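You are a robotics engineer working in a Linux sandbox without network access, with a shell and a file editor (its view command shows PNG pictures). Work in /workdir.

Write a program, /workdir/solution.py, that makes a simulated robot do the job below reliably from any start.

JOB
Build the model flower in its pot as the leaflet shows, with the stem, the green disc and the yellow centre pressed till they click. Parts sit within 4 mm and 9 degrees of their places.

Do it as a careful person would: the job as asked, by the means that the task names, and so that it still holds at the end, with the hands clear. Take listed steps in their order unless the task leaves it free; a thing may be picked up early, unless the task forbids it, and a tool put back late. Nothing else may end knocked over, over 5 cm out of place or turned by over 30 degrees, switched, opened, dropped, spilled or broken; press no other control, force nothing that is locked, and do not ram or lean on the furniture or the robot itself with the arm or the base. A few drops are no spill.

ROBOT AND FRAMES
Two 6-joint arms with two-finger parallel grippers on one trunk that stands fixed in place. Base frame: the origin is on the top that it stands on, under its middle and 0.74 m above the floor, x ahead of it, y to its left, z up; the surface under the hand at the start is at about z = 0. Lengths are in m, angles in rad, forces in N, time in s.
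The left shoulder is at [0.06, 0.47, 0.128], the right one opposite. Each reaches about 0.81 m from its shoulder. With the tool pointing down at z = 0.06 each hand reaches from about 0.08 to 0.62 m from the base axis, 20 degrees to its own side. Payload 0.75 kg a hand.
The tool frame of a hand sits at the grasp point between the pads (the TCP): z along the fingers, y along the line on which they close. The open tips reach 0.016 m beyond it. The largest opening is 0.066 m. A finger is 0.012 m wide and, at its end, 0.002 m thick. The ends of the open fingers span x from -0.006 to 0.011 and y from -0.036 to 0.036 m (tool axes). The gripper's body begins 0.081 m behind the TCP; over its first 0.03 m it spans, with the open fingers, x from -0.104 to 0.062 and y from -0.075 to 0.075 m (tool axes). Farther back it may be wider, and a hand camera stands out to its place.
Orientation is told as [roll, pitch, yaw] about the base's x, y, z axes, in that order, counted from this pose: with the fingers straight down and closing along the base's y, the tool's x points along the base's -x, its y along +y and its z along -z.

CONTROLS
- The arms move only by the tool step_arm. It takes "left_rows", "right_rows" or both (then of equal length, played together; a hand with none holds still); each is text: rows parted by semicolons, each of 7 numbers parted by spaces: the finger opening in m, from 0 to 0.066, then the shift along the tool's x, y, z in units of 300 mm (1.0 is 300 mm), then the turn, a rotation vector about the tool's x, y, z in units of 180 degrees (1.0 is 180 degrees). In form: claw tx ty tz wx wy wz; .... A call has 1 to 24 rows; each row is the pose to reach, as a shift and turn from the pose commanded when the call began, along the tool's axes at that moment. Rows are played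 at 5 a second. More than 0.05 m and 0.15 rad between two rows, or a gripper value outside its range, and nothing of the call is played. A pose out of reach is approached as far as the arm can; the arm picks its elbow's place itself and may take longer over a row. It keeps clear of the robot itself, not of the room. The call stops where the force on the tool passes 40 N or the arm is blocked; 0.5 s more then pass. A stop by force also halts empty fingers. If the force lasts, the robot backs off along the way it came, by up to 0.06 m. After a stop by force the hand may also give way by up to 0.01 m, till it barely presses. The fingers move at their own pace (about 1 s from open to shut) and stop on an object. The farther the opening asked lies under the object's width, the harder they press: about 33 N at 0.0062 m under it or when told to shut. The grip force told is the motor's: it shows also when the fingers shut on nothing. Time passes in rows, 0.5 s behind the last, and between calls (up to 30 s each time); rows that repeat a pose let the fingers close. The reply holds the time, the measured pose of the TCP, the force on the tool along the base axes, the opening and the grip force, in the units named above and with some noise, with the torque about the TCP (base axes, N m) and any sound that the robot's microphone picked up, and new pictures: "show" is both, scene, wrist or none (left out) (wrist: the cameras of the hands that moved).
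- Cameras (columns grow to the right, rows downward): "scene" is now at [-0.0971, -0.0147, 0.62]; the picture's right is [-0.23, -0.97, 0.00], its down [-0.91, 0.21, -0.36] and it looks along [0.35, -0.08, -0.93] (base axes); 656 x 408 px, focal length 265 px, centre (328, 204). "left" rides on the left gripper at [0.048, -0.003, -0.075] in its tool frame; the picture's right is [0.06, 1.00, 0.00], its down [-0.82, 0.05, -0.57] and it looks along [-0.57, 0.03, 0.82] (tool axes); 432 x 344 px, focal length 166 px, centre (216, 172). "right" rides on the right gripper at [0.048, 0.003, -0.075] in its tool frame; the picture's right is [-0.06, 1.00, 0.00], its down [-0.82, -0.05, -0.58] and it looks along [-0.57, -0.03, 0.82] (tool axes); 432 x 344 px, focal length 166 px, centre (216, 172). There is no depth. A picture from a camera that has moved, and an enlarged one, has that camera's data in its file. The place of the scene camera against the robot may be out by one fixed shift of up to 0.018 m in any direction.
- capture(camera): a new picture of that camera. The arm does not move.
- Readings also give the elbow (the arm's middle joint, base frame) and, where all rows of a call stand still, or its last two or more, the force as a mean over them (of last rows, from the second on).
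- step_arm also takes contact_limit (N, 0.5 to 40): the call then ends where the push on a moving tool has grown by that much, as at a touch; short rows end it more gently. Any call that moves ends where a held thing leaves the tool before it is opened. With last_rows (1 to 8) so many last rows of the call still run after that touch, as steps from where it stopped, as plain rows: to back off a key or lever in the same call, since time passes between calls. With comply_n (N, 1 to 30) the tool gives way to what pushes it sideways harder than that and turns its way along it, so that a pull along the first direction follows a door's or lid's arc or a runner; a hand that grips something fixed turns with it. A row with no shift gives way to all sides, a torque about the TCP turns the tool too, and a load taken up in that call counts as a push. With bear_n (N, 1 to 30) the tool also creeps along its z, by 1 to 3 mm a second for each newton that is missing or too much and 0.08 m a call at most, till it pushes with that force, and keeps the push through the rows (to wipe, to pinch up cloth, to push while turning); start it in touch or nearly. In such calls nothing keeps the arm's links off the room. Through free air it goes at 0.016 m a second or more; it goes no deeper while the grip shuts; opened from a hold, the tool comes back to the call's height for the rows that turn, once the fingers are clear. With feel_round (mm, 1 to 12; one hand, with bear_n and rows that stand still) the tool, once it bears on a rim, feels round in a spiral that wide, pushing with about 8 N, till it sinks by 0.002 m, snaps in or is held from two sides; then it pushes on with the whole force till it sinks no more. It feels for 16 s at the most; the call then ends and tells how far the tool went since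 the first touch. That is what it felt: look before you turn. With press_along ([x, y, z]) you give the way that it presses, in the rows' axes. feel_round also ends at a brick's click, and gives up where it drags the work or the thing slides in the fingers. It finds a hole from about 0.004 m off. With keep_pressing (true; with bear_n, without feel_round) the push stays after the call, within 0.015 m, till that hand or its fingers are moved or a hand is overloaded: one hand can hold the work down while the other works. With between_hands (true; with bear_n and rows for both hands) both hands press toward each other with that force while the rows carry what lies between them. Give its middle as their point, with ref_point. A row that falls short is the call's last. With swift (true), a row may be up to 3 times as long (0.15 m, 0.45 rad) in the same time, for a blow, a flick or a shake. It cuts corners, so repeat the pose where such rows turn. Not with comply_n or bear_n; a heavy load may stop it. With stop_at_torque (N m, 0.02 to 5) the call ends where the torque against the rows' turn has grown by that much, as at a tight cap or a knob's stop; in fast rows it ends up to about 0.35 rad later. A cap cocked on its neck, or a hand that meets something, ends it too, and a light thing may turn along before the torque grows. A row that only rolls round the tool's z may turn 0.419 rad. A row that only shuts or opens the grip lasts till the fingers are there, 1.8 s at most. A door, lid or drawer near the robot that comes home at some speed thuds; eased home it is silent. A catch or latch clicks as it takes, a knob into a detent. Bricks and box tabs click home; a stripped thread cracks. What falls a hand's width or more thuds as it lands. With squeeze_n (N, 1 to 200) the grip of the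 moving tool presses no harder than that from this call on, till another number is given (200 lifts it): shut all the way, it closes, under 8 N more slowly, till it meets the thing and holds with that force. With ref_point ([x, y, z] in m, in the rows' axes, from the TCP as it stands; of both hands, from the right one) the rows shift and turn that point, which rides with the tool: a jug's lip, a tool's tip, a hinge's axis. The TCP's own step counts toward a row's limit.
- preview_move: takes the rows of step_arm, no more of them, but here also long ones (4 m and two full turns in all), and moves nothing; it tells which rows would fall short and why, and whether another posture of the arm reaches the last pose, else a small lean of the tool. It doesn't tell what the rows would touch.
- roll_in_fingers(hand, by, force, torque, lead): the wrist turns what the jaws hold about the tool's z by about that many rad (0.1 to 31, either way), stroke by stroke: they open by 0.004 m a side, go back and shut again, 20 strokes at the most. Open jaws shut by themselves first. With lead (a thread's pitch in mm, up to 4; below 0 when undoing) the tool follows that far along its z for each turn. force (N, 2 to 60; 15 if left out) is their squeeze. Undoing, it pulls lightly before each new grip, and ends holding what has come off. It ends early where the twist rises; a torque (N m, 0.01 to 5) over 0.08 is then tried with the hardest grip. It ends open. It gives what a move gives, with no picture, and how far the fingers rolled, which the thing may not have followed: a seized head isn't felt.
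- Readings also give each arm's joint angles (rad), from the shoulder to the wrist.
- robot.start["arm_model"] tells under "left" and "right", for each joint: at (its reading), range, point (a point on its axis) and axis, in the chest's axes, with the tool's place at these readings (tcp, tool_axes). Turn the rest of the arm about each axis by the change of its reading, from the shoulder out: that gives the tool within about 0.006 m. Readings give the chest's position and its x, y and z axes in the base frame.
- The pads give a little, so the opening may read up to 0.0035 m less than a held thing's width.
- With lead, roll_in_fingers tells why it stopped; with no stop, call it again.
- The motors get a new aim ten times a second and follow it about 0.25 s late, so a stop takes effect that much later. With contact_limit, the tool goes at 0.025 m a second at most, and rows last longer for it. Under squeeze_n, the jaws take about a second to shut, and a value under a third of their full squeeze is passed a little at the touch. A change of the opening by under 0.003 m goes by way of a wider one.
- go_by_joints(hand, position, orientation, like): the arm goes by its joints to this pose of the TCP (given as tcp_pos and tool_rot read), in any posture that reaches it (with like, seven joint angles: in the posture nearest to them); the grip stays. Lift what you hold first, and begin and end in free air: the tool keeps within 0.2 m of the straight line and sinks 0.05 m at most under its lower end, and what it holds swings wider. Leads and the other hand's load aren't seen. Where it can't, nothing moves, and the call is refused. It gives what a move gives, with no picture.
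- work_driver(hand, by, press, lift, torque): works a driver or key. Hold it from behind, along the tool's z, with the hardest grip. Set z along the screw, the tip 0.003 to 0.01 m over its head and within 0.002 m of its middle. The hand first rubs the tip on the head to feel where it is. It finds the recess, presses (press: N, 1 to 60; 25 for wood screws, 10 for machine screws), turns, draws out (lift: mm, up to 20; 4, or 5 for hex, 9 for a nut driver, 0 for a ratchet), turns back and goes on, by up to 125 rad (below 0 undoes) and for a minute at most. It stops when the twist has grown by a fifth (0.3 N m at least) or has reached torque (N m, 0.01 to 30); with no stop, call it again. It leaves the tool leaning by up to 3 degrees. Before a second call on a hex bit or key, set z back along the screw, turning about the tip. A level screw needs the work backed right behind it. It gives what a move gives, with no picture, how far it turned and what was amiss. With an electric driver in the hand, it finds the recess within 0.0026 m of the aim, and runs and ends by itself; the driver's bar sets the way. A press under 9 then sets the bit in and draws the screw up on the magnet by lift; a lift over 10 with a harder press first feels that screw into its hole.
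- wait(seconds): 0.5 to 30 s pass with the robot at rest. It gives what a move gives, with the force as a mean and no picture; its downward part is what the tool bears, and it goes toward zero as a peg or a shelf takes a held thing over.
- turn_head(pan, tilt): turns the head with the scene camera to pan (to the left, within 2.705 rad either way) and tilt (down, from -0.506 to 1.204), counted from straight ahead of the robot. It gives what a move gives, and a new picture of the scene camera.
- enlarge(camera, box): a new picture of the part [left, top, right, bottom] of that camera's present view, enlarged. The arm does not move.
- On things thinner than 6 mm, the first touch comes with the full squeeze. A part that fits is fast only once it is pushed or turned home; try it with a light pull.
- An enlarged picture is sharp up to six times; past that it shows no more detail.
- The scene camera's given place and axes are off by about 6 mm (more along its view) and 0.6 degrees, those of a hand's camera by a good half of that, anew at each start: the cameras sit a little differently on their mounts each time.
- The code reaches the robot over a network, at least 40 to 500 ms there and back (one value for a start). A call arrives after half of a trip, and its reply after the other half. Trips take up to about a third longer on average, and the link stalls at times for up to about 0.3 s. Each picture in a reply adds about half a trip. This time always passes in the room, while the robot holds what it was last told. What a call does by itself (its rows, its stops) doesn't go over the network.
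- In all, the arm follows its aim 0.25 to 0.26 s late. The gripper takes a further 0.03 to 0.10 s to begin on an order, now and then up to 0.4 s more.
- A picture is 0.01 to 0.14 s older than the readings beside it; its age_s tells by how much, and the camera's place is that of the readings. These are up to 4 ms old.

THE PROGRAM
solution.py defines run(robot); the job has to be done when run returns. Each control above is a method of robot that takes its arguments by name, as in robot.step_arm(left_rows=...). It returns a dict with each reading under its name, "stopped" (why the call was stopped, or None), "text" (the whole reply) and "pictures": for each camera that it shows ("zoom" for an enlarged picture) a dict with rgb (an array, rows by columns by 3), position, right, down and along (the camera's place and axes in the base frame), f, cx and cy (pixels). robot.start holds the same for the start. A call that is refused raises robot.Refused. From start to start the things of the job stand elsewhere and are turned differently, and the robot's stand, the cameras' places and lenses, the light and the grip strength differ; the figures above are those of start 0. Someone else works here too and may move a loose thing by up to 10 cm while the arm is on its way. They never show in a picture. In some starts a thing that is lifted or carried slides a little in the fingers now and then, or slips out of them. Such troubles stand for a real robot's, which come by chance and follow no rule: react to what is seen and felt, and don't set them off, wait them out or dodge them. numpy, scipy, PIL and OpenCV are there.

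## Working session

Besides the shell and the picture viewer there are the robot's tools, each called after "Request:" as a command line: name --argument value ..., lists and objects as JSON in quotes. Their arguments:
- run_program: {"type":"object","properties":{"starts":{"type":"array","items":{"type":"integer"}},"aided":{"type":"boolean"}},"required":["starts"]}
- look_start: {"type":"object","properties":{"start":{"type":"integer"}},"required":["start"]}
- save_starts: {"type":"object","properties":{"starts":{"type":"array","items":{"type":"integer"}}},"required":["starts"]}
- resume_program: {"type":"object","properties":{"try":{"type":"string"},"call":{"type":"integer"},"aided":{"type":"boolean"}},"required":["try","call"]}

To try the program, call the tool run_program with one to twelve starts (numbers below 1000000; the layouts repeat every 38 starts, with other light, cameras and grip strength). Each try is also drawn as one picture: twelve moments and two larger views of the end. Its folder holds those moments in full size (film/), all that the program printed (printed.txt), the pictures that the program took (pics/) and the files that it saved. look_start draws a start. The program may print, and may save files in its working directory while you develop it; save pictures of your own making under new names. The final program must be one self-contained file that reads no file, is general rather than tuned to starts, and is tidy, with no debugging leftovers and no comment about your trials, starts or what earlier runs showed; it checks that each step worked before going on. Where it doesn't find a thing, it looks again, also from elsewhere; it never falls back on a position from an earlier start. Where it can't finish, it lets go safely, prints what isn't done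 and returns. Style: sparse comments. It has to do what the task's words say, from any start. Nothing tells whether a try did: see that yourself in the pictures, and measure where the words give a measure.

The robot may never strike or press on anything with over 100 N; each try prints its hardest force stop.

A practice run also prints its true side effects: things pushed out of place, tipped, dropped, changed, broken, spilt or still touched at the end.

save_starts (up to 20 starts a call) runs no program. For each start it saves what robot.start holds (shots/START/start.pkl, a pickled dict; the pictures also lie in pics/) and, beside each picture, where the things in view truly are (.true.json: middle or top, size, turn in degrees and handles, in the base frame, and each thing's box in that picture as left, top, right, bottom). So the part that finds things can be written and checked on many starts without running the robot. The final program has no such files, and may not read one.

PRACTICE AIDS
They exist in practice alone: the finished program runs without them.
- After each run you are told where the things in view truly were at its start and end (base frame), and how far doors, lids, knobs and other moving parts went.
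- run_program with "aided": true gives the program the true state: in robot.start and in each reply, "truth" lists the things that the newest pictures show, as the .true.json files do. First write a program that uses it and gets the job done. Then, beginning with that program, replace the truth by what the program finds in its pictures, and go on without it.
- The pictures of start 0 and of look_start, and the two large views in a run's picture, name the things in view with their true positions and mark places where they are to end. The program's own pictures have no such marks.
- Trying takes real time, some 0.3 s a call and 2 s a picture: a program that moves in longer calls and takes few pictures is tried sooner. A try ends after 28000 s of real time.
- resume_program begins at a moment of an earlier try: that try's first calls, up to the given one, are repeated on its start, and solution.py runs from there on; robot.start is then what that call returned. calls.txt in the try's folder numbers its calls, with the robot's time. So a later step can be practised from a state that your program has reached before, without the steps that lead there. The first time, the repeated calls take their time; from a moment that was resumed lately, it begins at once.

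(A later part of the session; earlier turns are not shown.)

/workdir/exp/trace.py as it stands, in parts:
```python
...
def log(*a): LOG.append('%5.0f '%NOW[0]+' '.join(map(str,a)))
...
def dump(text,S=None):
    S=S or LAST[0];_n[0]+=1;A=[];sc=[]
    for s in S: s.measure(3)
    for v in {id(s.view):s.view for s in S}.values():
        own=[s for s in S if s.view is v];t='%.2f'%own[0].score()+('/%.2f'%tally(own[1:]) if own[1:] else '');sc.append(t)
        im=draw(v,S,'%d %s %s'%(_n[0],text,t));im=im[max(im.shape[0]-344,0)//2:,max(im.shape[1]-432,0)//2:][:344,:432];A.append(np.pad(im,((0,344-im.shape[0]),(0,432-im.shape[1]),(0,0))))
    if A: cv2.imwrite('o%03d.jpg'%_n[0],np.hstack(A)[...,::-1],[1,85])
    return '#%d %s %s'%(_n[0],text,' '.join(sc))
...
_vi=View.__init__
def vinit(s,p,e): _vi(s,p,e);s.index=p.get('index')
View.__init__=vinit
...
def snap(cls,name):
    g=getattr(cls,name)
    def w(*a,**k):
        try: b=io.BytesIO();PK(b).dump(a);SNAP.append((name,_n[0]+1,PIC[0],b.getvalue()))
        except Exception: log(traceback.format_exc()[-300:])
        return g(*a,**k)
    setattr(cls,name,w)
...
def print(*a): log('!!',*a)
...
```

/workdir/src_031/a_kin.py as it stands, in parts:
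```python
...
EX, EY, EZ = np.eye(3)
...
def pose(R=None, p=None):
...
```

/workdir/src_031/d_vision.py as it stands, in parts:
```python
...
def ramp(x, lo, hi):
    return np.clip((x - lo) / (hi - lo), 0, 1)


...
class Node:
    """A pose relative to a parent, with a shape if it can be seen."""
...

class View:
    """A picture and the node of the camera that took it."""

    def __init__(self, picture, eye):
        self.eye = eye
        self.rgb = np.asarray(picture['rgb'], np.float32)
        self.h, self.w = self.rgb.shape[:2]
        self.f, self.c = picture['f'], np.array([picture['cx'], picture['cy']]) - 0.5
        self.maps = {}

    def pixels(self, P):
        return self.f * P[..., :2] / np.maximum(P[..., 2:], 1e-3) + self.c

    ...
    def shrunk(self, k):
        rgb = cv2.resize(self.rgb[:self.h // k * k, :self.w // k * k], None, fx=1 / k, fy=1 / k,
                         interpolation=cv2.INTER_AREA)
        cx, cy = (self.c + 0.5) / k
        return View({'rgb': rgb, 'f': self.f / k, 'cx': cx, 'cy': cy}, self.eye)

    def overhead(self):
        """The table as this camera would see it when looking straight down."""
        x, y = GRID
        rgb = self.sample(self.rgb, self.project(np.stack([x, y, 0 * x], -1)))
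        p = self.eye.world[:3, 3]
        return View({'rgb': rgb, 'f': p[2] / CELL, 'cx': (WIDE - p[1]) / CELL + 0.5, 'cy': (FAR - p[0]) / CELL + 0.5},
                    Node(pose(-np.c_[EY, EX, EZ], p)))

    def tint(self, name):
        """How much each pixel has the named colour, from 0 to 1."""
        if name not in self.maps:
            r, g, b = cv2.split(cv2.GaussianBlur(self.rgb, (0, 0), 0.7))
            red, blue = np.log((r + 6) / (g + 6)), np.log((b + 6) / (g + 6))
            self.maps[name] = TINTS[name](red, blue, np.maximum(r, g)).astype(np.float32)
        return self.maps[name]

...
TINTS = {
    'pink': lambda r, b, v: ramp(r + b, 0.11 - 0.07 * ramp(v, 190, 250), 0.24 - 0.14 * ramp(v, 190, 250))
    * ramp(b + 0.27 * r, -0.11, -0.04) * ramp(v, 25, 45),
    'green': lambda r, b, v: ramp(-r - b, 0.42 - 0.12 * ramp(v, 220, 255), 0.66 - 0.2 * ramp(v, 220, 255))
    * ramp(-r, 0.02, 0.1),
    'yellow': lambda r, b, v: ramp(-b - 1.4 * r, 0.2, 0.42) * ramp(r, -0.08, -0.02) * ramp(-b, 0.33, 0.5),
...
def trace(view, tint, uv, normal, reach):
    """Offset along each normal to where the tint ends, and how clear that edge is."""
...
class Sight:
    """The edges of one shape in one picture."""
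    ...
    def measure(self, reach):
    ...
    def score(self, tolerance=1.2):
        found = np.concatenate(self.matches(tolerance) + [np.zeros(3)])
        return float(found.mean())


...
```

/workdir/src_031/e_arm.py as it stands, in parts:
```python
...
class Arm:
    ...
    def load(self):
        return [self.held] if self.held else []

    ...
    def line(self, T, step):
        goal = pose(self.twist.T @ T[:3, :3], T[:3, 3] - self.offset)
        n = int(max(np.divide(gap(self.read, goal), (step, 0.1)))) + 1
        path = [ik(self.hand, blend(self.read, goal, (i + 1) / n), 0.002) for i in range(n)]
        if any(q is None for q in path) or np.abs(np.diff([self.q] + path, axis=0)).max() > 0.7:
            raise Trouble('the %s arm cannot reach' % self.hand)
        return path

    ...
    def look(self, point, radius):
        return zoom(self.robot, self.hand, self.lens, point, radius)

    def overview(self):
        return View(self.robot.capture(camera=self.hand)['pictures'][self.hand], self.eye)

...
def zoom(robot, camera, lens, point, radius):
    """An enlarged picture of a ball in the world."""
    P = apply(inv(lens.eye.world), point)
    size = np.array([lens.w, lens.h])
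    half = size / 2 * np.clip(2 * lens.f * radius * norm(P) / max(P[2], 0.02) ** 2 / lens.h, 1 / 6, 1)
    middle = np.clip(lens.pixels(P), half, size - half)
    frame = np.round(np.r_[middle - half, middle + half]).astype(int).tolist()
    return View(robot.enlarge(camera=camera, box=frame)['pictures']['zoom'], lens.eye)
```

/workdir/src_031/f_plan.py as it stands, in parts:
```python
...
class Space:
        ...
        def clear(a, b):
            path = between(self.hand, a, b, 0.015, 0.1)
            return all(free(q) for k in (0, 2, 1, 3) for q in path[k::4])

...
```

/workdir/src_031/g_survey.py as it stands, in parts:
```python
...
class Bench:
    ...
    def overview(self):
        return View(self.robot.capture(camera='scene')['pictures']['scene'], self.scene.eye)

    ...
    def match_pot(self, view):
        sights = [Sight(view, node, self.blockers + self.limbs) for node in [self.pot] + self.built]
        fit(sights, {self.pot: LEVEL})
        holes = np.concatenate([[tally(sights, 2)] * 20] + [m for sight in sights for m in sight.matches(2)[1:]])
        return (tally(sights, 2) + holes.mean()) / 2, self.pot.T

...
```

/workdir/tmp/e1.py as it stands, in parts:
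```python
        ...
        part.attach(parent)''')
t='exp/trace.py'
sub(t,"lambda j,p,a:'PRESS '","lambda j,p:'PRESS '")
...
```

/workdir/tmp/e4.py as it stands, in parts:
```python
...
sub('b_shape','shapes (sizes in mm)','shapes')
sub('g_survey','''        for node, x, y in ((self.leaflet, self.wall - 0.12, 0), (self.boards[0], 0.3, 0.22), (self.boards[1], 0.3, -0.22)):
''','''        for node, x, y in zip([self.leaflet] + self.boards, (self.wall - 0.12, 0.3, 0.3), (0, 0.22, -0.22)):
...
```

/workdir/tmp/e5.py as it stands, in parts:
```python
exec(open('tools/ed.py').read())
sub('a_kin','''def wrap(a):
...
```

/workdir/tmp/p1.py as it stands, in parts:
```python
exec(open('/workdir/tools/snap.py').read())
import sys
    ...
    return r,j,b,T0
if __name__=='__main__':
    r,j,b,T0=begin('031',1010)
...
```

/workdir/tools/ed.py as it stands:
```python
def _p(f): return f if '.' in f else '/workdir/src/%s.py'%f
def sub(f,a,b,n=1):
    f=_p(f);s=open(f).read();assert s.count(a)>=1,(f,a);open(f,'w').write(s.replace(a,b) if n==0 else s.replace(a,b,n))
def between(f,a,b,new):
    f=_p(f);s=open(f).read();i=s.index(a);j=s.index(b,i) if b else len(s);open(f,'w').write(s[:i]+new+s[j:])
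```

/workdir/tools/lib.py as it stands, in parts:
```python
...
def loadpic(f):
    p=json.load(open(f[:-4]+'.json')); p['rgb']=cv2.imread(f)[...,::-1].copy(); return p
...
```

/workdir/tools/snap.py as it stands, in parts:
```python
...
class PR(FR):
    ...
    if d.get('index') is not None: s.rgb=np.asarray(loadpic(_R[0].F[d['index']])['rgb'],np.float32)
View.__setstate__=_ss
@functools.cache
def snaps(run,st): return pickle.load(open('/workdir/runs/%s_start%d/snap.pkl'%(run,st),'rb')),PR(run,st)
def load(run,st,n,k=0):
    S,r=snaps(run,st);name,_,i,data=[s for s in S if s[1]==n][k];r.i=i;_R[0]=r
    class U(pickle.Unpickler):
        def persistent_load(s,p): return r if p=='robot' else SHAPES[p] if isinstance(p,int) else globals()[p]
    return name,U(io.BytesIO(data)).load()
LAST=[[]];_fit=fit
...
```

View /workdir/tmp/a.png

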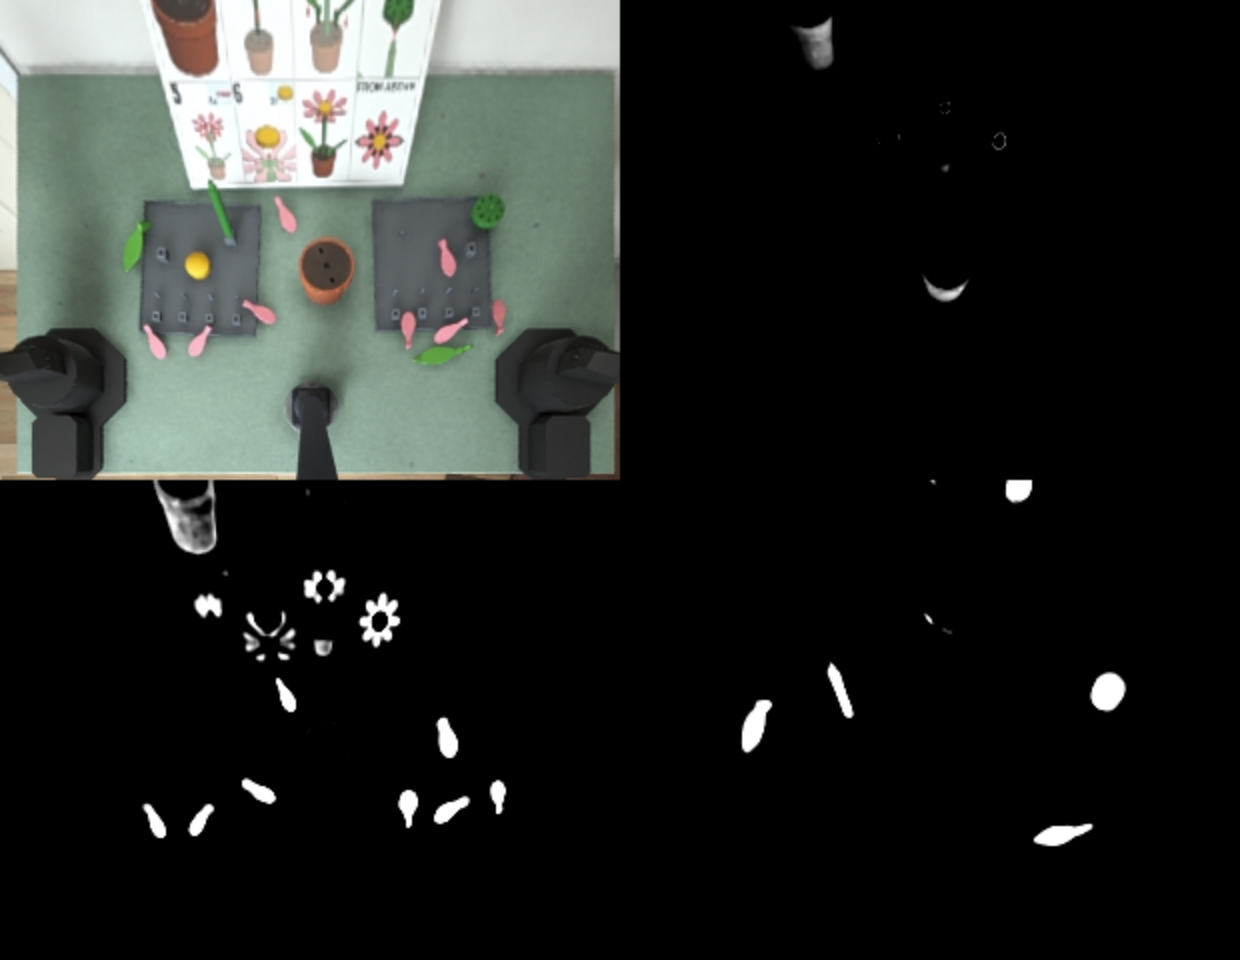

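```bash
cd /workdir && sed -n 165,360p src/d_vision.py; ls shots | wc -l; ls shots/0 shots/0/pics; python3 -c "
import json;d=json.load(open('/workdir/shots/0/pics/000_scene.true.json'));print(str(d)[:700])"
```

```text
# ---------------------------------------------------------------- fitting shapes to pictures

def along_loops(loops, spacing):
    """Evenly spread points on closed outlines, with outward normals in the picture."""
    A = np.vstack([P for P, _ in loops])
    B = np.vstack([np.roll(P, -1, 0) for P, _ in loops])
    d = np.vstack([(np.roll(uv, -1, 0) - uv) * np.sign(cv2.contourArea(uv.astype(np.float32), True))
                   for _, uv in loops])
    length = np.minimum(np.linalg.norm(d, axis=1), 900)
    ends = np.cumsum(length)
    s = np.arange(spacing / 2, ends[-1], spacing)
    i = np.searchsorted(ends, s)
    return B[i] + (A[i] - B[i]) * ((ends[i] - s) / length[i])[:, None], unit(d[i, ::-1] * [1, -1])


def trace(view, tint, uv, normal, reach):
    """Offset along each normal to where the tint ends, and how clear that edge is."""
    side = 3 if reach < 12 else 5
    steps = np.arange(-reach - side, reach + side) + 0.5
    across = uv[:, None] + normal[:, None] * steps[:, None]
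    total = np.cumsum(np.pad(view.sample(tint, across), ((0, 0), (1, 0))), 1)
    within = (total[:, side:-side] - total[:, :-2 * side]) / side
    drop = within - (total[:, 2 * side:] - total[:, side:-side]) / side
    if reach < 7:
        rgb = np.log(view.sample(view.rgb, across) + 20)
        contrast = np.linalg.norm(rgb[:, 1:-4] + rgb[:, 2:-3] - rgb[:, 3:-2] - rgb[:, 4:-1], axis=2)
        drop += (0.15 + 0.3 * within) * contrast / (contrast + 0.25)
    offsets = np.arange(-reach, reach + 1)
    best = np.argmax(drop * (1 - 0.35 * np.abs(offsets) / reach), 1)
    clear, offset = drop[np.arange(len(uv)), best], offsets[best].astype(float)
    if reach < 12:
        for half in (2.5, 2.0):
            fine = np.linspace(-half, half, 9)
            rgb = view.sample(view.rgb, uv[:, None] + normal[:, None] * (offset[:, None] + fine)[..., None])
            change = rgb[:, -1] - rgb[:, 0]
            slope = np.maximum(np.einsum('nkc,nc->nk', np.diff(rgb, axis=1), change), 0) ** 2 + 1e-6
            offset += slope @ (fine[1:] + fine[:-1]) / 2 / slope.sum(1)
    return offset, ramp(clear, 0.15, 0.5)


class Sight:
    """The edges of one shape in one picture."""

    def __init__(self, view, node, blockers=(), grow=0.6 * MM):
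        self.view, self.node, self.grow = view, node, grow
        self.blockers = [b for b in blockers if b is not node and b is not view.eye.parent]
        self.sets = []

    def outlines(self, spacing):
        view, shape, T = self.view, self.node.shape, self.view.seen(self.node)
        hulls = list(view.hulls(self.node))
        if not hulls:
            return
        P, normal = along_loops(hulls, spacing)
        uv = view.pixels(apply(T, P))
        keep = view.inside(uv, 4) & (apply(T, P)[:, 2] > 0.035)
        out = np.round(uv[keep] + 1.8 * normal[keep]).astype(int)
        keep[keep] = view.mask([self.node])[out[:, 1], out[:, 0]] == 0
        yield P[keep], normal[keep], view.tint(shape.tint)
        holes = view.facing(self.node, shape.holes)
        if holes:
            P, normal = along_loops(holes, spacing * 0.6)
            keep = view.inside(view.pixels(apply(T, P)), 4) & ~shape.hides(inv(T)[:3, 3], P, -0.1 * MM, 1)
            corners = np.vstack([h for h, _ in holes if len(h) == 4] + [np.ones(3)])
            keep &= np.linalg.norm(P[:, None] - corners, axis=2).min(1) > 0.8 * MM
            yield P[keep], normal[keep], view.hollows(15 * MM * view.scale(self.node))

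    def measure(self, reach):
        view, self.sets = self.view, []
        for P, normal, tint in self.outlines(3.5 if reach < 8 else 6):
            keep = ~hidden(view.eye.world[:3, 3], apply(self.node.world, P), self.blockers, self.grow)
            if keep.sum() > 2:
                P, normal = P[keep], normal[keep]
                uv = view.pixels(apply(view.seen(self.node), P))
                offset, clear = trace(view, tint, uv, normal, reach)
                self.sets.append((P, normal, uv + normal * offset[:, None], clear))

    def errors(self):
        T = self.view.seen(self.node)
        return [((self.view.pixels(apply(T, P)) - edge) * normal).sum(1) for P, normal, edge, _ in self.sets]

    def matches(self, tolerance=1.2):
        """For the silhouette and the holes: how well each point lies on an edge."""
        return [(s[3] > 0.3) / (1 + (e / tolerance) ** 4) for s, e in zip(self.sets, self.errors())]

    def score(self, tolerance=1.2):
        found = np.concatenate(self.matches(tolerance) + [np.zeros(3)])
        return float(found.mean())


def step_of(T0, T):
    D = inv(T0) @ T
    return np.r_[D[:3, 3], rotvec(D)]


def slack(mm, deg):
    """A prior's weight matrix from standard deviations along and about the node's own axes."""
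    return np.diag(1 / np.r_[np.ones(3) * mm * MM, np.ones(3) * deg * DEG])


def fit(sights, free, reaches=(10, 6, 4, 3), prior=None):
    """Move the free nodes (node: prior weights) until the shapes lie on the edges."""
    nodes = list(free)
    prior = {node: (prior or {}).get(node, node.T).copy() for node in nodes}
    size = 6 * len(nodes)
    for reach in reaches:
        for sight in sights:
            sight.measure(reach)
        for soft in (0.6 * reach, 0.35 * reach, 0.22 * reach):
            H, g = np.zeros((size, size)), np.zeros(size)
            for k, node in enumerate(nodes):
                part, W = slice(6 * k, 6 * k + 6), free[node].T @ free[node]
                H[part, part] += W
                g[part] += W @ step_of(prior[node], node.T)
            for sight in sights:
                C = sight.view.eye.world
                for (P, normal, _, clear), error in zip(sight.sets, sight.errors()):
                    X = apply(sight.node.world, P)
                    c = apply(inv(C), X)
                    pull = np.c_[normal, -(normal * c[:, :2]).sum(1) / c[:, 2]] * sight.view.f / c[:, 2:]
                    pull = pull @ C[:3, :3].T
                    J = np.zeros((len(P), size))
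                    for k, node in enumerate(nodes):
                        sign = sight.node.follows(node) - sight.view.eye.follows(node)
                        if sign:
                            N = node.world
                            J[:, 6 * k:6 * k + 3] = sign * pull @ N[:3, :3]
                            J[:, 6 * k + 3:6 * k + 6] = sign * np.cross(X - N[:3, 3], pull) @ N[:3, :3]
                    w = clear / (1 + (error / soft) ** 2) ** 2 / (0.3 * reach) ** 2
                    # All edges of a set may be off by one common fraction of a pixel.
                    common, total = w @ J, w.sum() + 1 / 0.3 ** 2
                    H += (J.T * w) @ J - np.outer(common, common) / total
                    g += (J.T * w) @ error - common * (w @ error) / total
            for node, d in zip(nodes, -np.linalg.solve(H, g).reshape(-1, 6)):
                d = d / max(1, norm(d[3:]) / 0.25)
                node.T = node.T @ pose(rot(d[3:]), d[:3])


def best_shifts(view, nodes, blockers, reach, count=2):
    """Sideways shifts in the world, up to reach, that lay the nodes on their colours."""
    k = 2
    scale = view.scale(nodes[0])
    pad = int(min(reach * scale, 200) / k) + 1

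    def small(image):
        return cv2.resize(image.astype(np.float32), (view.w // k, view.h // k), interpolation=cv2.INTER_AREA)

    def agreement(image, mask):
        mask = small(mask)
        stamp = mask - 0.8 * cv2.GaussianBlur(mask, (0, 0), 5)
        image = np.pad((small(image) - 0.3) * known, pad)
        return cv2.matchTemplate(image, cv2.GaussianBlur(stamp, (0, 0), 1.5), cv2.TM_CCORR)

    known = 1 - small(view.mask(blockers))
    total = agreement(view.hollows(15 * MM * scale), view.holes(nodes))
    for tint in {node.shape.tint for node in nodes}:
        total += agreement(view.tint(tint), view.coloured([node for node in nodes if node.shape.tint == tint]))
    v, u = np.mgrid[-pad:pad + 1, -pad:pad + 1]
    total -= (0.15 * np.abs(total).max() + 1e-3) * (u ** 2 + v ** 2) / pad ** 2
    peaks = np.flatnonzero(total == cv2.dilate(total, np.ones((9, 9), np.uint8)))
    return [view.eye.world[:3, :2] @ [u.flat[i], v.flat[i]] * k / scale
            for i in peaks[np.argsort(-total.flat[peaks])[:count]]]


def tally(sights, tolerance=1.2):
    """The share of all the sights' points that lie on an edge."""
    return float(np.concatenate([m for s in sights for m in s.matches(tolerance)] + [np.zeros(8)]).mean())


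def edge_count(sights):
    return sum(len(edges[0]) for sight in sights for edges in sight.sets)


def lock_on(targets, mover, blockers, reach, weights):
    """Move what carries the nodes or the camera until each target (view, nodes, what is in front) matches."""
    groups = [[Sight(view, node, blockers) for node in nodes] for view, nodes, _ in targets]
    shifts = [[d if nodes[0].follows(mover) else -d for d in best_shifts(view, nodes, front, reach)]
              for view, nodes, front in targets]
    sideways = [view.eye.world[:3, :2] @ view.eye.world[:3, :2].T for view, _, _ in targets]
    tries = [np.linalg.solve(sideways[i] + sideways[j] + 0.05 * np.eye(3), shifts[i][0] + shifts[j][0])
             for i, j in itertools.combinations(range(len(targets)), 2)]
    start, best = mover.world, (-1, None)
    for d in tries + [found[0] for found in shifts] + [np.zeros(3)] + [d for found in shifts for d in found[1:]]:
        mover.put(pose(p=d) @ start)
        fit(sum(groups, []), {mover: weights}, (14, 8, 5, 3))
        counts = np.array([1 + edge_count(group) for group in groups])
        match = np.average([tally(group) for group in groups], weights=counts / (counts + 40))
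        best = max(best, (match - 0.05 * (gap(start, mover.world)[0] / reach) ** 2, mover.world), key=lambda b: b[0])
        if best[0] > 0.72:
            break
    mover.put(best[1])
38
shots/0:
pics
start.pkl

shots/0/pics:
000_left.json
000_left.png
000_left.true.json
000_right.json
000_right.png
000_right.true.json
000_scene.json
000_scene.png
000_scene.true.json
{'time_s': 0.0, 'things': [{'name': 'weighted flower pot', 'centre': [0.384, 0.051, 0.033], 'size': [0.098, 0.098, 0.066], 'yaw': 91.0, 'tilt': 0, 'foot_top_z': [0.0, 0.066], 'box': [242, 96, 283, 141]}, {'name': 'model petal', 'centre': [0.114, 0.305, 0.003], 'size': [0.068, 0.027, 0.024], 'yaw': 97.0, 'tilt': 18, 'foot_top_z': [-0.019, 0.025], 'box': [159, 237, 191, 253]}, {'name': 'model petal', 'centre': [0.292, 0.205, 0.009], 'size': [0.068, 0.027, 0.024], 'yaw': 88.0, 'tilt': 18, 'foot_top_z': [-0.013, 0.031], 'box': [198, 161, 226, 173]}, {'name': 'model petal', 'centre': [0.402, 0.281, 0.009], 'size': [0.068, 0.027, 0.024], 'yaw': 5.0, 'tilt': 18, 'foot_top_z': [-0.013, 0.031], 'box'
```

Request:
save_starts --starts '[1010,2001,2002,2003,2004,2005,2006,2007,2008,2009,2010,2011,2012,2013,2014,2015,2016,2017,2018,2019]'

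```text
shots/1010: start.pkl, pics/000_scene.true.json, pics/000_right.true.json, pics/000_left.true.json
shots/2001: start.pkl, pics/000_scene.true.json, pics/000_right.true.json, pics/000_left.true.json
shots/2002: start.pkl, pics/000_scene.true.json, pics/000_right.true.json, pics/000_left.true.json
shots/2003: start.pkl, pics/000_scene.true.json, pics/000_right.true.json, pics/000_left.true.json
shots/2004: start.pkl, pics/000_scene.true.json, pics/000_right.true.json, pics/000_left.true.json
shots/2005: start.pkl, pics/000_scene.true.json, pics/000_right.true.json, pics/000_left.true.json
shots/2006: start.pkl, pics/000_scene.true.json, pics/000_right.true.json, pics/000_left.true.json
shots/2007: start.pkl, pics/000_scene.true.json, pics/000_right.true.json, pics/000_left.true.json
shots/2008: start.pkl, pics/000_scene.true.json, pics/000_right.true.json, pics/000_left.true.json
shots/2009: start.pkl, pics/000_scene.true.json, pics/000_right.true.json, pics/000_left.true.json
shots/2010: start.pkl, pics/000_scene.true.json, pics/000_right.true.json, pics/000_left.true.json
shots/2011: start.pkl, pics/000_scene.true.json, pics/000_right.true.json, pics/000_left.true.json
shots/2012: start.pkl, pics/000_scene.true.json, pics/000_right.true.json, pics/000_left.true.json
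shots/2013: start.pkl, pics/000_scene.true.json, pics/000_right.true.json, pics/000_left.true.json
shots/2014: start.pkl, pics/000_scene.true.json, pics/000_right.true.json, pics/000_left.true.json
shots/2015: start.pkl, pics/000_scene.true.json, pics/000_right.true.json, pics/000_left.true.json
shots/2016: start.pkl, pics/000_scene.true.json, pics/000_right.true.json, pics/000_left.true.json
shots/2017: start.pkl, pics/000_scene.true.json, pics/000_right.true.json, pics/000_left.true.json
shots/2018: start.pkl, pics/000_scene.true.json, pics/000_right.true.json, pics/000_left.true.json
shots/2019: start.pkl, pics/000_scene.true.json, pics/000_right.true.json, pics/000_left.true.json
```

Request:
save_starts --starts '[2020,2021,2022,2023,2024,2025,2026,2027,2028,2029,2030,2031,2032,2033,2034,2035,2036,2037,2038,2039]'

```text
shots/2020: start.pkl, pics/000_scene.true.json, pics/000_right.true.json, pics/000_left.true.json
shots/2021: start.pkl, pics/000_scene.true.json, pics/000_right.true.json, pics/000_left.true.json
shots/2022: start.pkl, pics/000_scene.true.json, pics/000_right.true.json, pics/000_left.true.json
shots/2023: start.pkl, pics/000_scene.true.json, pics/000_right.true.json, pics/000_left.true.json
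shots/2024: start.pkl, pics/000_scene.true.json, pics/000_right.true.json, pics/000_left.true.json
shots/2025: start.pkl, pics/000_scene.true.json, pics/000_right.true.json, pics/000_left.true.json
shots/2026: start.pkl, pics/000_scene.true.json, pics/000_right.true.json, pics/000_left.true.json
shots/2027: start.pkl, pics/000_scene.true.json, pics/000_right.true.json, pics/000_left.true.json
shots/2028: start.pkl, pics/000_scene.true.json, pics/000_right.true.json, pics/000_left.true.json
shots/2029: start.pkl, pics/000_scene.true.json, pics/000_right.true.json, pics/000_left.true.json
shots/2030: start.pkl, pics/000_scene.true.json, pics/000_right.true.json, pics/000_left.true.json
shots/2031: start.pkl, pics/000_scene.true.json, pics/000_right.true.json, pics/000_left.true.json
shots/2032: start.pkl, pics/000_scene.true.json, pics/000_right.true.json, pics/000_left.true.json
shots/2033: start.pkl, pics/000_scene.true.json, pics/000_right.true.json, pics/000_left.true.json
shots/2034: start.pkl, pics/000_scene.true.json, pics/000_right.true.json, pics/000_left.true.json
shots/2035: start.pkl, pics/000_scene.true.json, pics/000_right.true.json, pics/000_left.true.json
shots/2036: start.pkl, pics/000_scene.true.json, pics/000_right.true.json, pics/000_left.true.json
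shots/2037: start.pkl, pics/000_scene.true.json, pics/000_right.true.json, pics/000_left.true.json
shots/2038: start.pkl, pics/000_scene.true.json, pics/000_right.true.json, pics/000_left.true.json
shots/2039: start.pkl, pics/000_scene.true.json, pics/000_right.true.json, pics/000_left.true.json
```

Request:
save_starts --starts '[2040,2041,2042,2043,2044,2045,2046,2047,2048,2049,2050,2051,2052,2053,2054,2055,2056,2057,2058,2059]'

```text
shots/2040: start.pkl, pics/000_scene.true.json, pics/000_right.true.json, pics/000_left.true.json
shots/2041: start.pkl, pics/000_scene.true.json, pics/000_right.true.json, pics/000_left.true.json
shots/2042: start.pkl, pics/000_scene.true.json, pics/000_right.true.json, pics/000_left.true.json
shots/2043: start.pkl, pics/000_scene.true.json, pics/000_right.true.json, pics/000_left.true.json
shots/2044: start.pkl, pics/000_scene.true.json, pics/000_right.true.json, pics/000_left.true.json
shots/2045: start.pkl, pics/000_scene.true.json, pics/000_right.true.json, pics/000_left.true.json
shots/2046: start.pkl, pics/000_scene.true.json, pics/000_right.true.json, pics/000_left.true.json
shots/2047: start.pkl, pics/000_scene.true.json, pics/000_right.true.json, pics/000_left.true.json
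shots/2048: start.pkl, pics/000_scene.true.json, pics/000_right.true.json, pics/000_left.true.json
shots/2049: start.pkl, pics/000_scene.true.json, pics/000_right.true.json, pics/000_left.true.json
shots/2050: start.pkl, pics/000_scene.true.json, pics/000_right.true.json, pics/000_left.true.json
shots/2051: start.pkl, pics/000_scene.true.json, pics/000_right.true.json, pics/000_left.true.json
shots/2052: start.pkl, pics/000_scene.true.json, pics/000_right.true.json, pics/000_left.true.json
shots/2053: start.pkl, pics/000_scene.true.json, pics/000_right.true.json, pics/000_left.true.json
shots/2054: start.pkl, pics/000_scene.true.json, pics/000_right.true.json, pics/000_left.true.json
shots/2055: start.pkl, pics/000_scene.true.json, pics/000_right.true.json, pics/000_left.true.json
shots/2056: start.pkl, pics/000_scene.true.json, pics/000_right.true.json, pics/000_left.true.json
shots/2057: start.pkl, pics/000_scene.true.json, pics/000_right.true.json, pics/000_left.true.json
shots/2058: start.pkl, pics/000_scene.true.json, pics/000_right.true.json, pics/000_left.true.json
shots/2059: start.pkl, pics/000_scene.true.json, pics/000_right.true.json, pics/000_left.true.json
```

Request:
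save_starts --starts '[2060,2061,2062,2063,2064,2065,2066,2067,2068,2069,2070,2071,2072,2073,2074,2075,2076,2077,2078,2079]'

```text
shots/2060: start.pkl, pics/000_scene.true.json, pics/000_right.true.json, pics/000_left.true.json
shots/2061: start.pkl, pics/000_scene.true.json, pics/000_right.true.json, pics/000_left.true.json
shots/2062: start.pkl, pics/000_scene.true.json, pics/000_right.true.json, pics/000_left.true.json
shots/2063: start.pkl, pics/000_scene.true.json, pics/000_right.true.json, pics/000_left.true.json
shots/2064: start.pkl, pics/000_scene.true.json, pics/000_right.true.json, pics/000_left.true.json
shots/2065: start.pkl, pics/000_scene.true.json, pics/000_right.true.json, pics/000_left.true.json
shots/2066: start.pkl, pics/000_scene.true.json, pics/000_right.true.json, pics/000_left.true.json
shots/2067: start.pkl, pics/000_scene.true.json, pics/000_right.true.json, pics/000_left.true.json
shots/2068: start.pkl, pics/000_scene.true.json, pics/000_right.true.json, pics/000_left.true.json
shots/2069: start.pkl, pics/000_scene.true.json, pics/000_right.true.json, pics/000_left.true.json
shots/2070: start.pkl, pics/000_scene.true.json, pics/000_right.true.json, pics/000_left.true.json
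shots/2071: start.pkl, pics/000_scene.true.json, pics/000_right.true.json, pics/000_left.true.json
shots/2072: start.pkl, pics/000_scene.true.json, pics/000_right.true.json, pics/000_left.true.json
shots/2073: start.pkl, pics/000_scene.true.json, pics/000_right.true.json, pics/000_left.true.json
shots/2074: start.pkl, pics/000_scene.true.json, pics/000_right.true.json, pics/000_left.true.json
shots/2075: start.pkl, pics/000_scene.true.json, pics/000_right.true.json, pics/000_left.true.json
shots/2076: start.pkl, pics/000_scene.true.json, pics/000_right.true.json, pics/000_left.true.json
shots/2077: start.pkl, pics/000_scene.true.json, pics/000_right.true.json, pics/000_left.true.json
shots/2078: start.pkl, pics/000_scene.true.json, pics/000_right.true.json, pics/000_left.true.json
shots/2079: start.pkl, pics/000_scene.true.json, pics/000_right.true.json, pics/000_left.true.json
```

Request:
save_starts --starts '[2080,2081,2082,2083,2084,2085,2086,2087,2088,2089,2090,2091,2092,2093,2094,2095,2096,2097,2098,2099]'

```text
shots/2080: start.pkl, pics/000_scene.true.json, pics/000_right.true.json, pics/000_left.true.json
shots/2081: start.pkl, pics/000_scene.true.json, pics/000_right.true.json, pics/000_left.true.json
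shots/2082: start.pkl, pics/000_scene.true.json, pics/000_right.true.json, pics/000_left.true.json
shots/2083: start.pkl, pics/000_scene.true.json, pics/000_right.true.json, pics/000_left.true.json
shots/2084: start.pkl, pics/000_scene.true.json, pics/000_right.true.json, pics/000_left.true.json
shots/2085: start.pkl, pics/000_scene.true.json, pics/000_right.true.json, pics/000_left.true.json
shots/2086: start.pkl, pics/000_scene.true.json, pics/000_right.true.json, pics/000_left.true.json
shots/2087: start.pkl, pics/000_scene.true.json, pics/000_right.true.json, pics/000_left.true.json
shots/2088: start.pkl, pics/000_scene.true.json, pics/000_right.true.json, pics/000_left.true.json
shots/2089: start.pkl, pics/000_scene.true.json, pics/000_right.true.json, pics/000_left.true.json
shots/2090: start.pkl, pics/000_scene.true.json, pics/000_right.true.json, pics/000_left.true.json
shots/2091: start.pkl, pics/000_scene.true.json, pics/000_right.true.json, pics/000_left.true.json
shots/2092: start.pkl, pics/000_scene.true.json, pics/000_right.true.json, pics/000_left.true.json
shots/2093: start.pkl, pics/000_scene.true.json, pics/000_right.true.json, pics/000_left.true.json
shots/2094: start.pkl, pics/000_scene.true.json, pics/000_right.true.json, pics/000_left.true.json
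shots/2095: start.pkl, pics/000_scene.true.json, pics/000_right.true.json, pics/000_left.true.json
shots/2096: start.pkl, pics/000_scene.true.json, pics/000_right.true.json, pics/000_left.true.json
shots/2097: start.pkl, pics/000_scene.true.json, pics/000_right.true.json, pics/000_left.true.json
shots/2098: start.pkl, pics/000_scene.true.json, pics/000_right.true.json, pics/000_left.true.json
shots/2099: start.pkl, pics/000_scene.true.json, pics/000_right.true.json, pics/000_left.true.json
```

```bash
cd /workdir && cat > tmp/c1.py <<'E'
import json,glob,os,cv2,numpy as np,pickle
def chroma(im):
    r,g,b=cv2.split(cv2.GaussianBlur(im.astype('f4'),(0,0),0.7));return np.log((r+6)/(g+6)),np.log((b+6)/(g+6)),np.maximum(r,g)
K={'pot':(lambda r,b:r-b,.1),'petal':(lambda r,b:r+b,.15),'leaf':(lambda r,b:-r-b,.15),'disc':(lambda r,b:-r-b,.4),'centre':(lambda r,b:-b,.4)}
out={}
for d in sorted(glob.glob('shots/*'),key=lambda d:int(d[6:])):
  for cam in ('scene','left','right'):
    im=cv2.imread(d+'/pics/000_%s.png'%cam)[...,::-1];r,b,v=chroma(im);o={}
    for t in json.load(open(d+'/pics/000_%s.true.json'%cam))['things']:
        if 'box' not in t: continue
        x0,y0,x1,y1=t['box'];s=np.s_[max(y0,0):y1,max(x0,0):x1];P=np.c_[r[s].ravel(),b[s].ravel(),v[s].ravel()]
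        if len(P)<30 or x0<=0 or y0<=0 or x1>=im.shape[1] or y1>=im.shape[0]: continue
        k=t['name'].split()[-1]
        if k in K:
            f,sh=K[k];sc=f(P[:,0],P[:,1]);o.setdefault(k,[]).append(np.median(P[sc>np.quantile(sc,1-sh)],0))
        if k=='board': o.setdefault(k,[]).append(np.median(P[np.abs(P[:,0]+P[:,1])<.15],0))
        if k=='leaflet': o.setdefault(k,[]).append(np.median(P[P[:,2]>np.quantile(P[:,2],.7)],0))
    P=np.c_[r.ravel(),b.ravel(),v.ravel()];m=(P[:,0]+P[:,1]<-.15)&(P[:,0]<-.02);o['table']=[np.median(P[m],0)]
    out[int(d[6:]),cam]={k:np.median(x,0) for k,x in o.items()}
pickle.dump(out,open('tmp/cols.pkl','wb'))
im=np.full((900,1300,3),255,'u1');C={'pot':(200,80,0),'petal':(255,0,200),'leaf':(0,200,0),'disc':(0,100,0),'centre':(200,200,0),'board':(0,0,0),'leaflet':(0,200,255),'table':(0,0,255)}
def px(r,b): return int(560+r*650),int(150-b*480)
for x in np.arange(-.8,1.11,.1): cv2.line(im,px(x,-2),px(x,1),(225,)*3 if abs(x)>.01 else (0,0,0));cv2.putText(im,'%.1f'%x,(px(x,0)[0],12),0,.4,(0,0,0))
for y in np.arange(-1.5,.31,.1): cv2.line(im,px(-2,y),px(2,y),(225,)*3 if abs(y)>.01 else (0,0,0));cv2.putText(im,'%.1f'%y,(0,px(0,y)[1]),0,.4,(0,0,0))
for (s,cam),o in out.items():
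    for k,p in o.items():
        if np.isfinite(p).all():
            cv2.circle(im,px(*p[:2]),3 if cam=='scene' else 1,C[k],-1)
            if s==1010 and cam=='scene': cv2.circle(im,px(*p[:2]),9,(255,0,0),2)
cv2.imwrite('tmp/a.png',im[...,::-1])
E
rm -f tmp/a.png; python3 tmp/c1.py 2>&1 | tail -3
```

```text
(no output)
```

View /workdir/tmp/a.png

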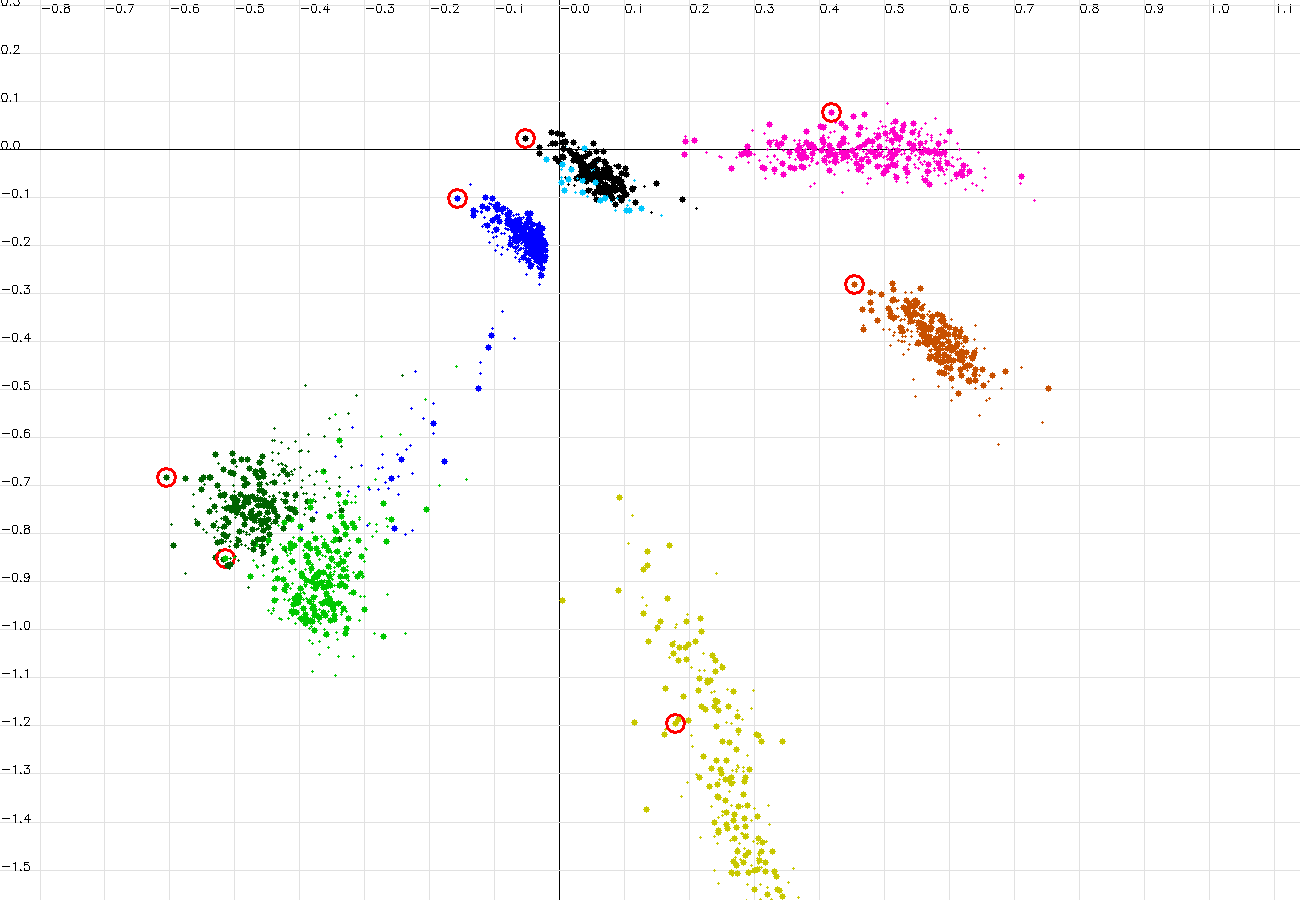

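```bash
cd /workdir && cat > tmp/c2.py <<'E'
import json,glob,os,cv2,numpy as np,pickle
np.set_printoptions(precision=3,suppress=True)
exec(open('tmp/c1.py').read().split('K=')[0])
out=pickle.load(open('tmp/cols.pkl','rb'))
def table(f):
    r,b,v=chroma(cv2.imread(f)[...,::-1]);m=(np.abs(r+b+.25)<.1)&(v>50)&(np.abs(r-b-.15)<.35)
    return np.array([np.median(r[m]),np.median(b[m]),m.mean()])
T={k:table('shots/%d/pics/000_%s.png'%k) for k in out}
for cam in ('scene','left','right'):
    A=np.array([T[k] for k in T if k[1]==cam]);print(cam,'table',A.mean(0),A.std(0),A.min(0),A.max(0),'sum sd',(A[:,0]+A[:,1]).std())
    for n in ('pot','petal','disc','board'):
        ks=[k for k in T if k[1]==cam and n in out[k] and np.isfinite(out[k][n]).all()]
        if len(ks)<10: continue
        X=np.array([T[k][:2] for k in ks]);Y=np.array([out[k][n][:2] for k in ks]);M=np.array([[1,1],[1,-1]]).T
        print('  ',n,len(ks),'sum,diff mean',(Y@M).mean(0),'sd',(Y@M).std(0),'->',((Y-X)@M).std(0))
D=[]
for d in glob.glob('runs/0[23][0-9]_start*'):
    if d[5:8]<'026': continue
    F=sorted(glob.glob(d+'/pics/*.png'),key=lambda f:(int(os.path.basename(f).split('_')[0]),f))
    D.append(np.r_[table(F[4])-table(F[0])*[1,1,0],table(F[6])-table(F[1])*[1,1,0],table(F[3])-table(F[2])*[1,1,0]])
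D=np.array(D);print(len(D),D.mean(0),D.std(0),D.min(0),D.max(0),sep='\n')
E
python3 tmp/c2.py
```

```text
scene table [-0.048 -0.18   0.34 ] [0.033 0.033 0.062] [-0.157 -0.256  0.151] [ 0.075 -0.099  0.487] sum sd 0.02291579047512421
   pot 138 sum,diff mean [0.186 0.968] sd [0.032 0.092] -> [0.023 0.052]
   petal 138 sum,diff mean [0.451 0.457] sd [0.097 0.106] -> [0.098 0.091]
   disc 138 sum,diff mean [-1.221  0.268] sd [0.064 0.069] -> [0.059 0.023]
   board 138 sum,diff mean [0.008 0.102] sd [0.024 0.064] -> [0.009 0.013]
left table [-0.049 -0.188  0.251] [0.033 0.034 0.025] [-0.137 -0.266  0.169] [ 0.049 -0.072  0.308] sum sd 0.02693469663722817
   pot 78 sum,diff mean [0.182 0.971] sd [0.036 0.079] -> [0.031 0.043]
   petal 133 sum,diff mean [0.473 0.489] sd [0.098 0.107] -> [0.107 0.097]
   disc 57 sum,diff mean [-1.242  0.271] sd [0.099 0.067] -> [0.101 0.031]
   board 22 sum,diff mean [0.001 0.11 ] sd [0.024 0.058] -> [0.012 0.01 ]
right table [-0.039 -0.193  0.233] [0.035 0.033 0.034] [-0.126 -0.298  0.126] [ 0.094 -0.126  0.309] sum sd 0.027090309904668524
   pot 92 sum,diff mean [0.172 0.974] sd [0.043 0.093] -> [0.036 0.068]
   petal 138 sum,diff mean [0.484 0.507] sd [0.094 0.106] -> [0.095 0.086]
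   disc 111 sum,diff mean [-1.148  0.275] sd [0.119 0.068] -> [0.112 0.022]
   board 31 sum,diff mean [0.011 0.123] sd [0.028 0.058] -> [0.011 0.006]
50
[0.002 0.005 0.17  0.003 0.004 0.19  0.    0.    0.331]
[0.007 0.007 0.018 0.006 0.007 0.025 0.001 0.002 0.052]
[-0.021 -0.024  0.096 -0.021 -0.015  0.139 -0.001 -0.004  0.238]
[0.014 0.021 0.202 0.012 0.026 0.245 0.002 0.005 0.458]
```

```bash
cd /workdir && python3 - <<'E'
exec(open('tools/ed.py').read())
between('d_vision','''class View:''',"    def pixels(self, P):",'''def hues(rgb):
    """Each pixel's red and blue against its green, and its red and green levels."""
    r, g, b = cv2.split(cv2.GaussianBlur(rgb, (0, 0), 0.7))
    return np.log((r + 6) / (g + 6)), np.log((b + 6) / (g + 6)), r, g


def colour_cast(rgb):
    """How much redder and bluer a camera shows the green table than it is."""
    red, blue, _, g = hues(rgb)
    table = (np.abs(red + blue + 0.25) < 0.1) & (np.abs(red - blue - 0.15) < 0.35) & (g > 50)
    return (np.median(red[table]) + 0.045, np.median(blue[table]) + 0.187) if table.mean() > 0.03 else (0, 0)


class View:
    """A picture, the node of the camera that took it, and that camera's colour cast."""

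    def __init__(self, picture, eye, cast=None):
        self.eye = eye
        self.rgb = np.asarray(picture['rgb'], np.float32)
        self.h, self.w = self.rgb.shape[:2]
        self.f, self.c = picture['f'], np.array([picture['cx'], picture['cy']]) - 0.5
        self.cast, self.maps = cast or colour_cast(self.rgb), {}

''')
sub('d_vision',"'cx': cx, 'cy': cy}, self.eye)","'cx': cx, 'cy': cy}, self.eye, self.cast)")
sub('d_vision',"Node(pose(-np.c_[EY, EX, EZ], p)))","Node(pose(-np.c_[EY, EX, EZ], p)), self.cast)")
between('d_vision',"            r, g, b = cv2.split(cv2.GaussianBlur(self.rgb","        return self.maps[name]",'''            red, blue, r, g = hues(self.rgb)
            unclipped = ramp(g, 252, 232)
            red, blue = red - unclipped * self.cast[0], blue - unclipped * self.cast[1]
            self.maps[name] = TINTS[name](red, blue, np.maximum(r, g)).astype(np.float32)
''')
sub('e_arm',"['pictures'][self.hand], self.eye)","['pictures'][self.hand], self.eye, self.lens.cast)")
sub('e_arm',"['pictures']['zoom'], lens.eye)","['pictures']['zoom'], lens.eye, lens.cast)")
sub('g_survey',"['pictures']['scene'], self.scene.eye)","['pictures']['scene'], self.scene.eye, self.scene.cast)")
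sub('exp/trace.py',"def vinit(s,p,e): _vi(s,p,e)","def vinit(s,p,*e): _vi(s,p,*e)")
sub('tools/snap.py',"View.__setstate__","    if 'cast' not in d: s.cast=CAST(s)\nVIEWS=[]\ndef CAST(s): VIEWS.append(s);return (0,0)\nView.__setstate__")
sub('tools/snap.py',"    return name,U(io.BytesIO(data)).load()","""    VIEWS.clear();a=U(io.BytesIO(data)).load();b=getattr(a[0],'bench',a[0])
    if VIEWS and not os.environ.get('NOCAST'):
        C={c:colour_cast(np.float32(loadpic('/workdir/runs/%s_start%d/pics/000_%s.png'%(run,st,c))['rgb'])) for c in ('scene','left','right')}
        for v in VIEWS:
            v.cast=C['scene'] if v.eye is b.scene.eye else C[min(b.arms,key=lambda m:np.abs(m.eye.T-v.eye.T).sum()).hand]
    return name,a""")
E
grep -n "View(" src/*.py | cut -c1-150; nproc
cat > tmp/p2.py <<'E'
exec(open('/workdir/tools/snap.py').read())
from multiprocessing import Pool
def one(d):
    cv2.setNumThreads(1)
    run,st=d[5:8],int(d.split('start')[1]);S,r=snaps(run,st);out=[]
    for s in [s for s in S if s[0]=='survey'][1:]:
        _,(b,)=load(run,st,s[1],[x[0] for x in S if x[1]==s[1]].index('survey'))
        r.i+=3;v=b.look(b.pot.middle,.13);m=b.match_pot(v)[0]
        si=Sight(v,b.pot,b.blockers+b.limbs);si.measure(3)
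        out.append((len(b.built),m,si.score(2),run,st,s[1]))
    return out
if __name__=='__main__':
    D=[d for d in sorted(glob.glob('runs/0[23][0-9]_start*')) if '027'<=d[5:8]<='030']
    R=sum(Pool(os.cpu_count()).map(one,D),[])
    for n in range(14):
        X=[x for x in R if x[0]==n]
        if X: print(n,len(X),np.percentile([x[1] for x in X],[0,3,10,50]).round(2),[x[3:]+(round(x[1],2),) for x in sorted(X,key=lambda x:x[1])[:2]])
E
OMP_NUM_THREADS=1 python3 tmp/p2.py
```

```text
src/d_vision.py:92:        return View({'rgb': rgb, 'f': self.f / k, 'cx': cx, 'cy': cy}, self.eye, self.cast)
src/d_vision.py:99:        return View({'rgb': rgb, 'f': p[2] / CELL, 'cx': (WIDE - p[1]) / CELL + 0.5, 'cy': (FAR - p[0]) / CELL + 0.5},
src/e_arm.py:31:        self.lens = View(picture, self.eye)
src/e_arm.py:170:        return View(self.robot.capture(camera=self.hand)['pictures'][self.hand], self.eye, self.lens.cast)
src/e_arm.py:205:    return View(robot.enlarge(camera=camera, box=frame)['pictures']['zoom'], lens.eye, lens.cast)
src/g_survey.py:91:        self.scene = View(picture, Node(camera_pose(picture)))
src/g_survey.py:109:        return View(self.robot.capture(camera='scene')['pictures']['scene'], self.scene.eye, self.scene.cast)
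2
0 2 [0.02 0.05 0.11 0.47] [('027', 17, 11, np.float64(0.02)), ('029', 70, 4, np.float64(0.93))]
1 39 [0.74 0.75 0.87 0.91] [('029', 69, 18, np.float64(0.74)), ('029', 69, 12, np.float64(0.74))]
2 62 [0.84 0.87 0.87 0.91] [('027', 3, 23, np.float64(0.84)), ('030', 20, 23, np.float64(0.87))]
3 37 [0.82 0.84 0.85 0.89] [('028', 62, 46, np.float64(0.82)), ('027', 3, 34, np.float64(0.84))]
4 33 [0.86 0.88 0.88 0.92] [('028', 63, 50, np.float64(0.86)), ('029', 68, 55, np.float64(0.88))]
5 34 [0.87 0.88 0.89 0.92] [('029', 67, 79, np.float64(0.87)), ('027', 14, 68, np.float64(0.88))]
6 41 [0.84 0.87 0.88 0.91] [('027', 13, 76, np.float64(0.84)), ('027', 14, 80, np.float64(0.87))]
7 41 [0.82 0.84 0.88 0.91] [('027', 13, 87, np.float64(0.82)), ('030', 14, 84, np.float64(0.84))]
8 36 [0.8  0.8  0.83 0.89] [('027', 14, 103, np.float64(0.8)), ('027', 13, 98, np.float64(0.8))]
9 43 [0.75 0.76 0.83 0.88] [('027', 14, 116, np.float64(0.75)), ('027', 14, 123, np.float64(0.76))]
10 56 [0.76 0.76 0.8  0.87] [('027', 14, 135, np.float64(0.76)), ('027', 13, 127, np.float64(0.76))]
11 58 [0.72 0.74 0.76 0.85] [('027', 14, 147, np.float64(0.72)), ('027', 13, 147, np.float64(0.72))]
12 42 [0.59 0.6  0.67 0.8 ] [('030', 14, 147, np.float64(0.59)), ('030', 14, 149, np.float64(0.6))]
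13 36 [0.6  0.61 0.74 0.86] [('030', 14, 163, np.float64(0.6)), ('030', 14, 160, np.float64(0.6))]
```

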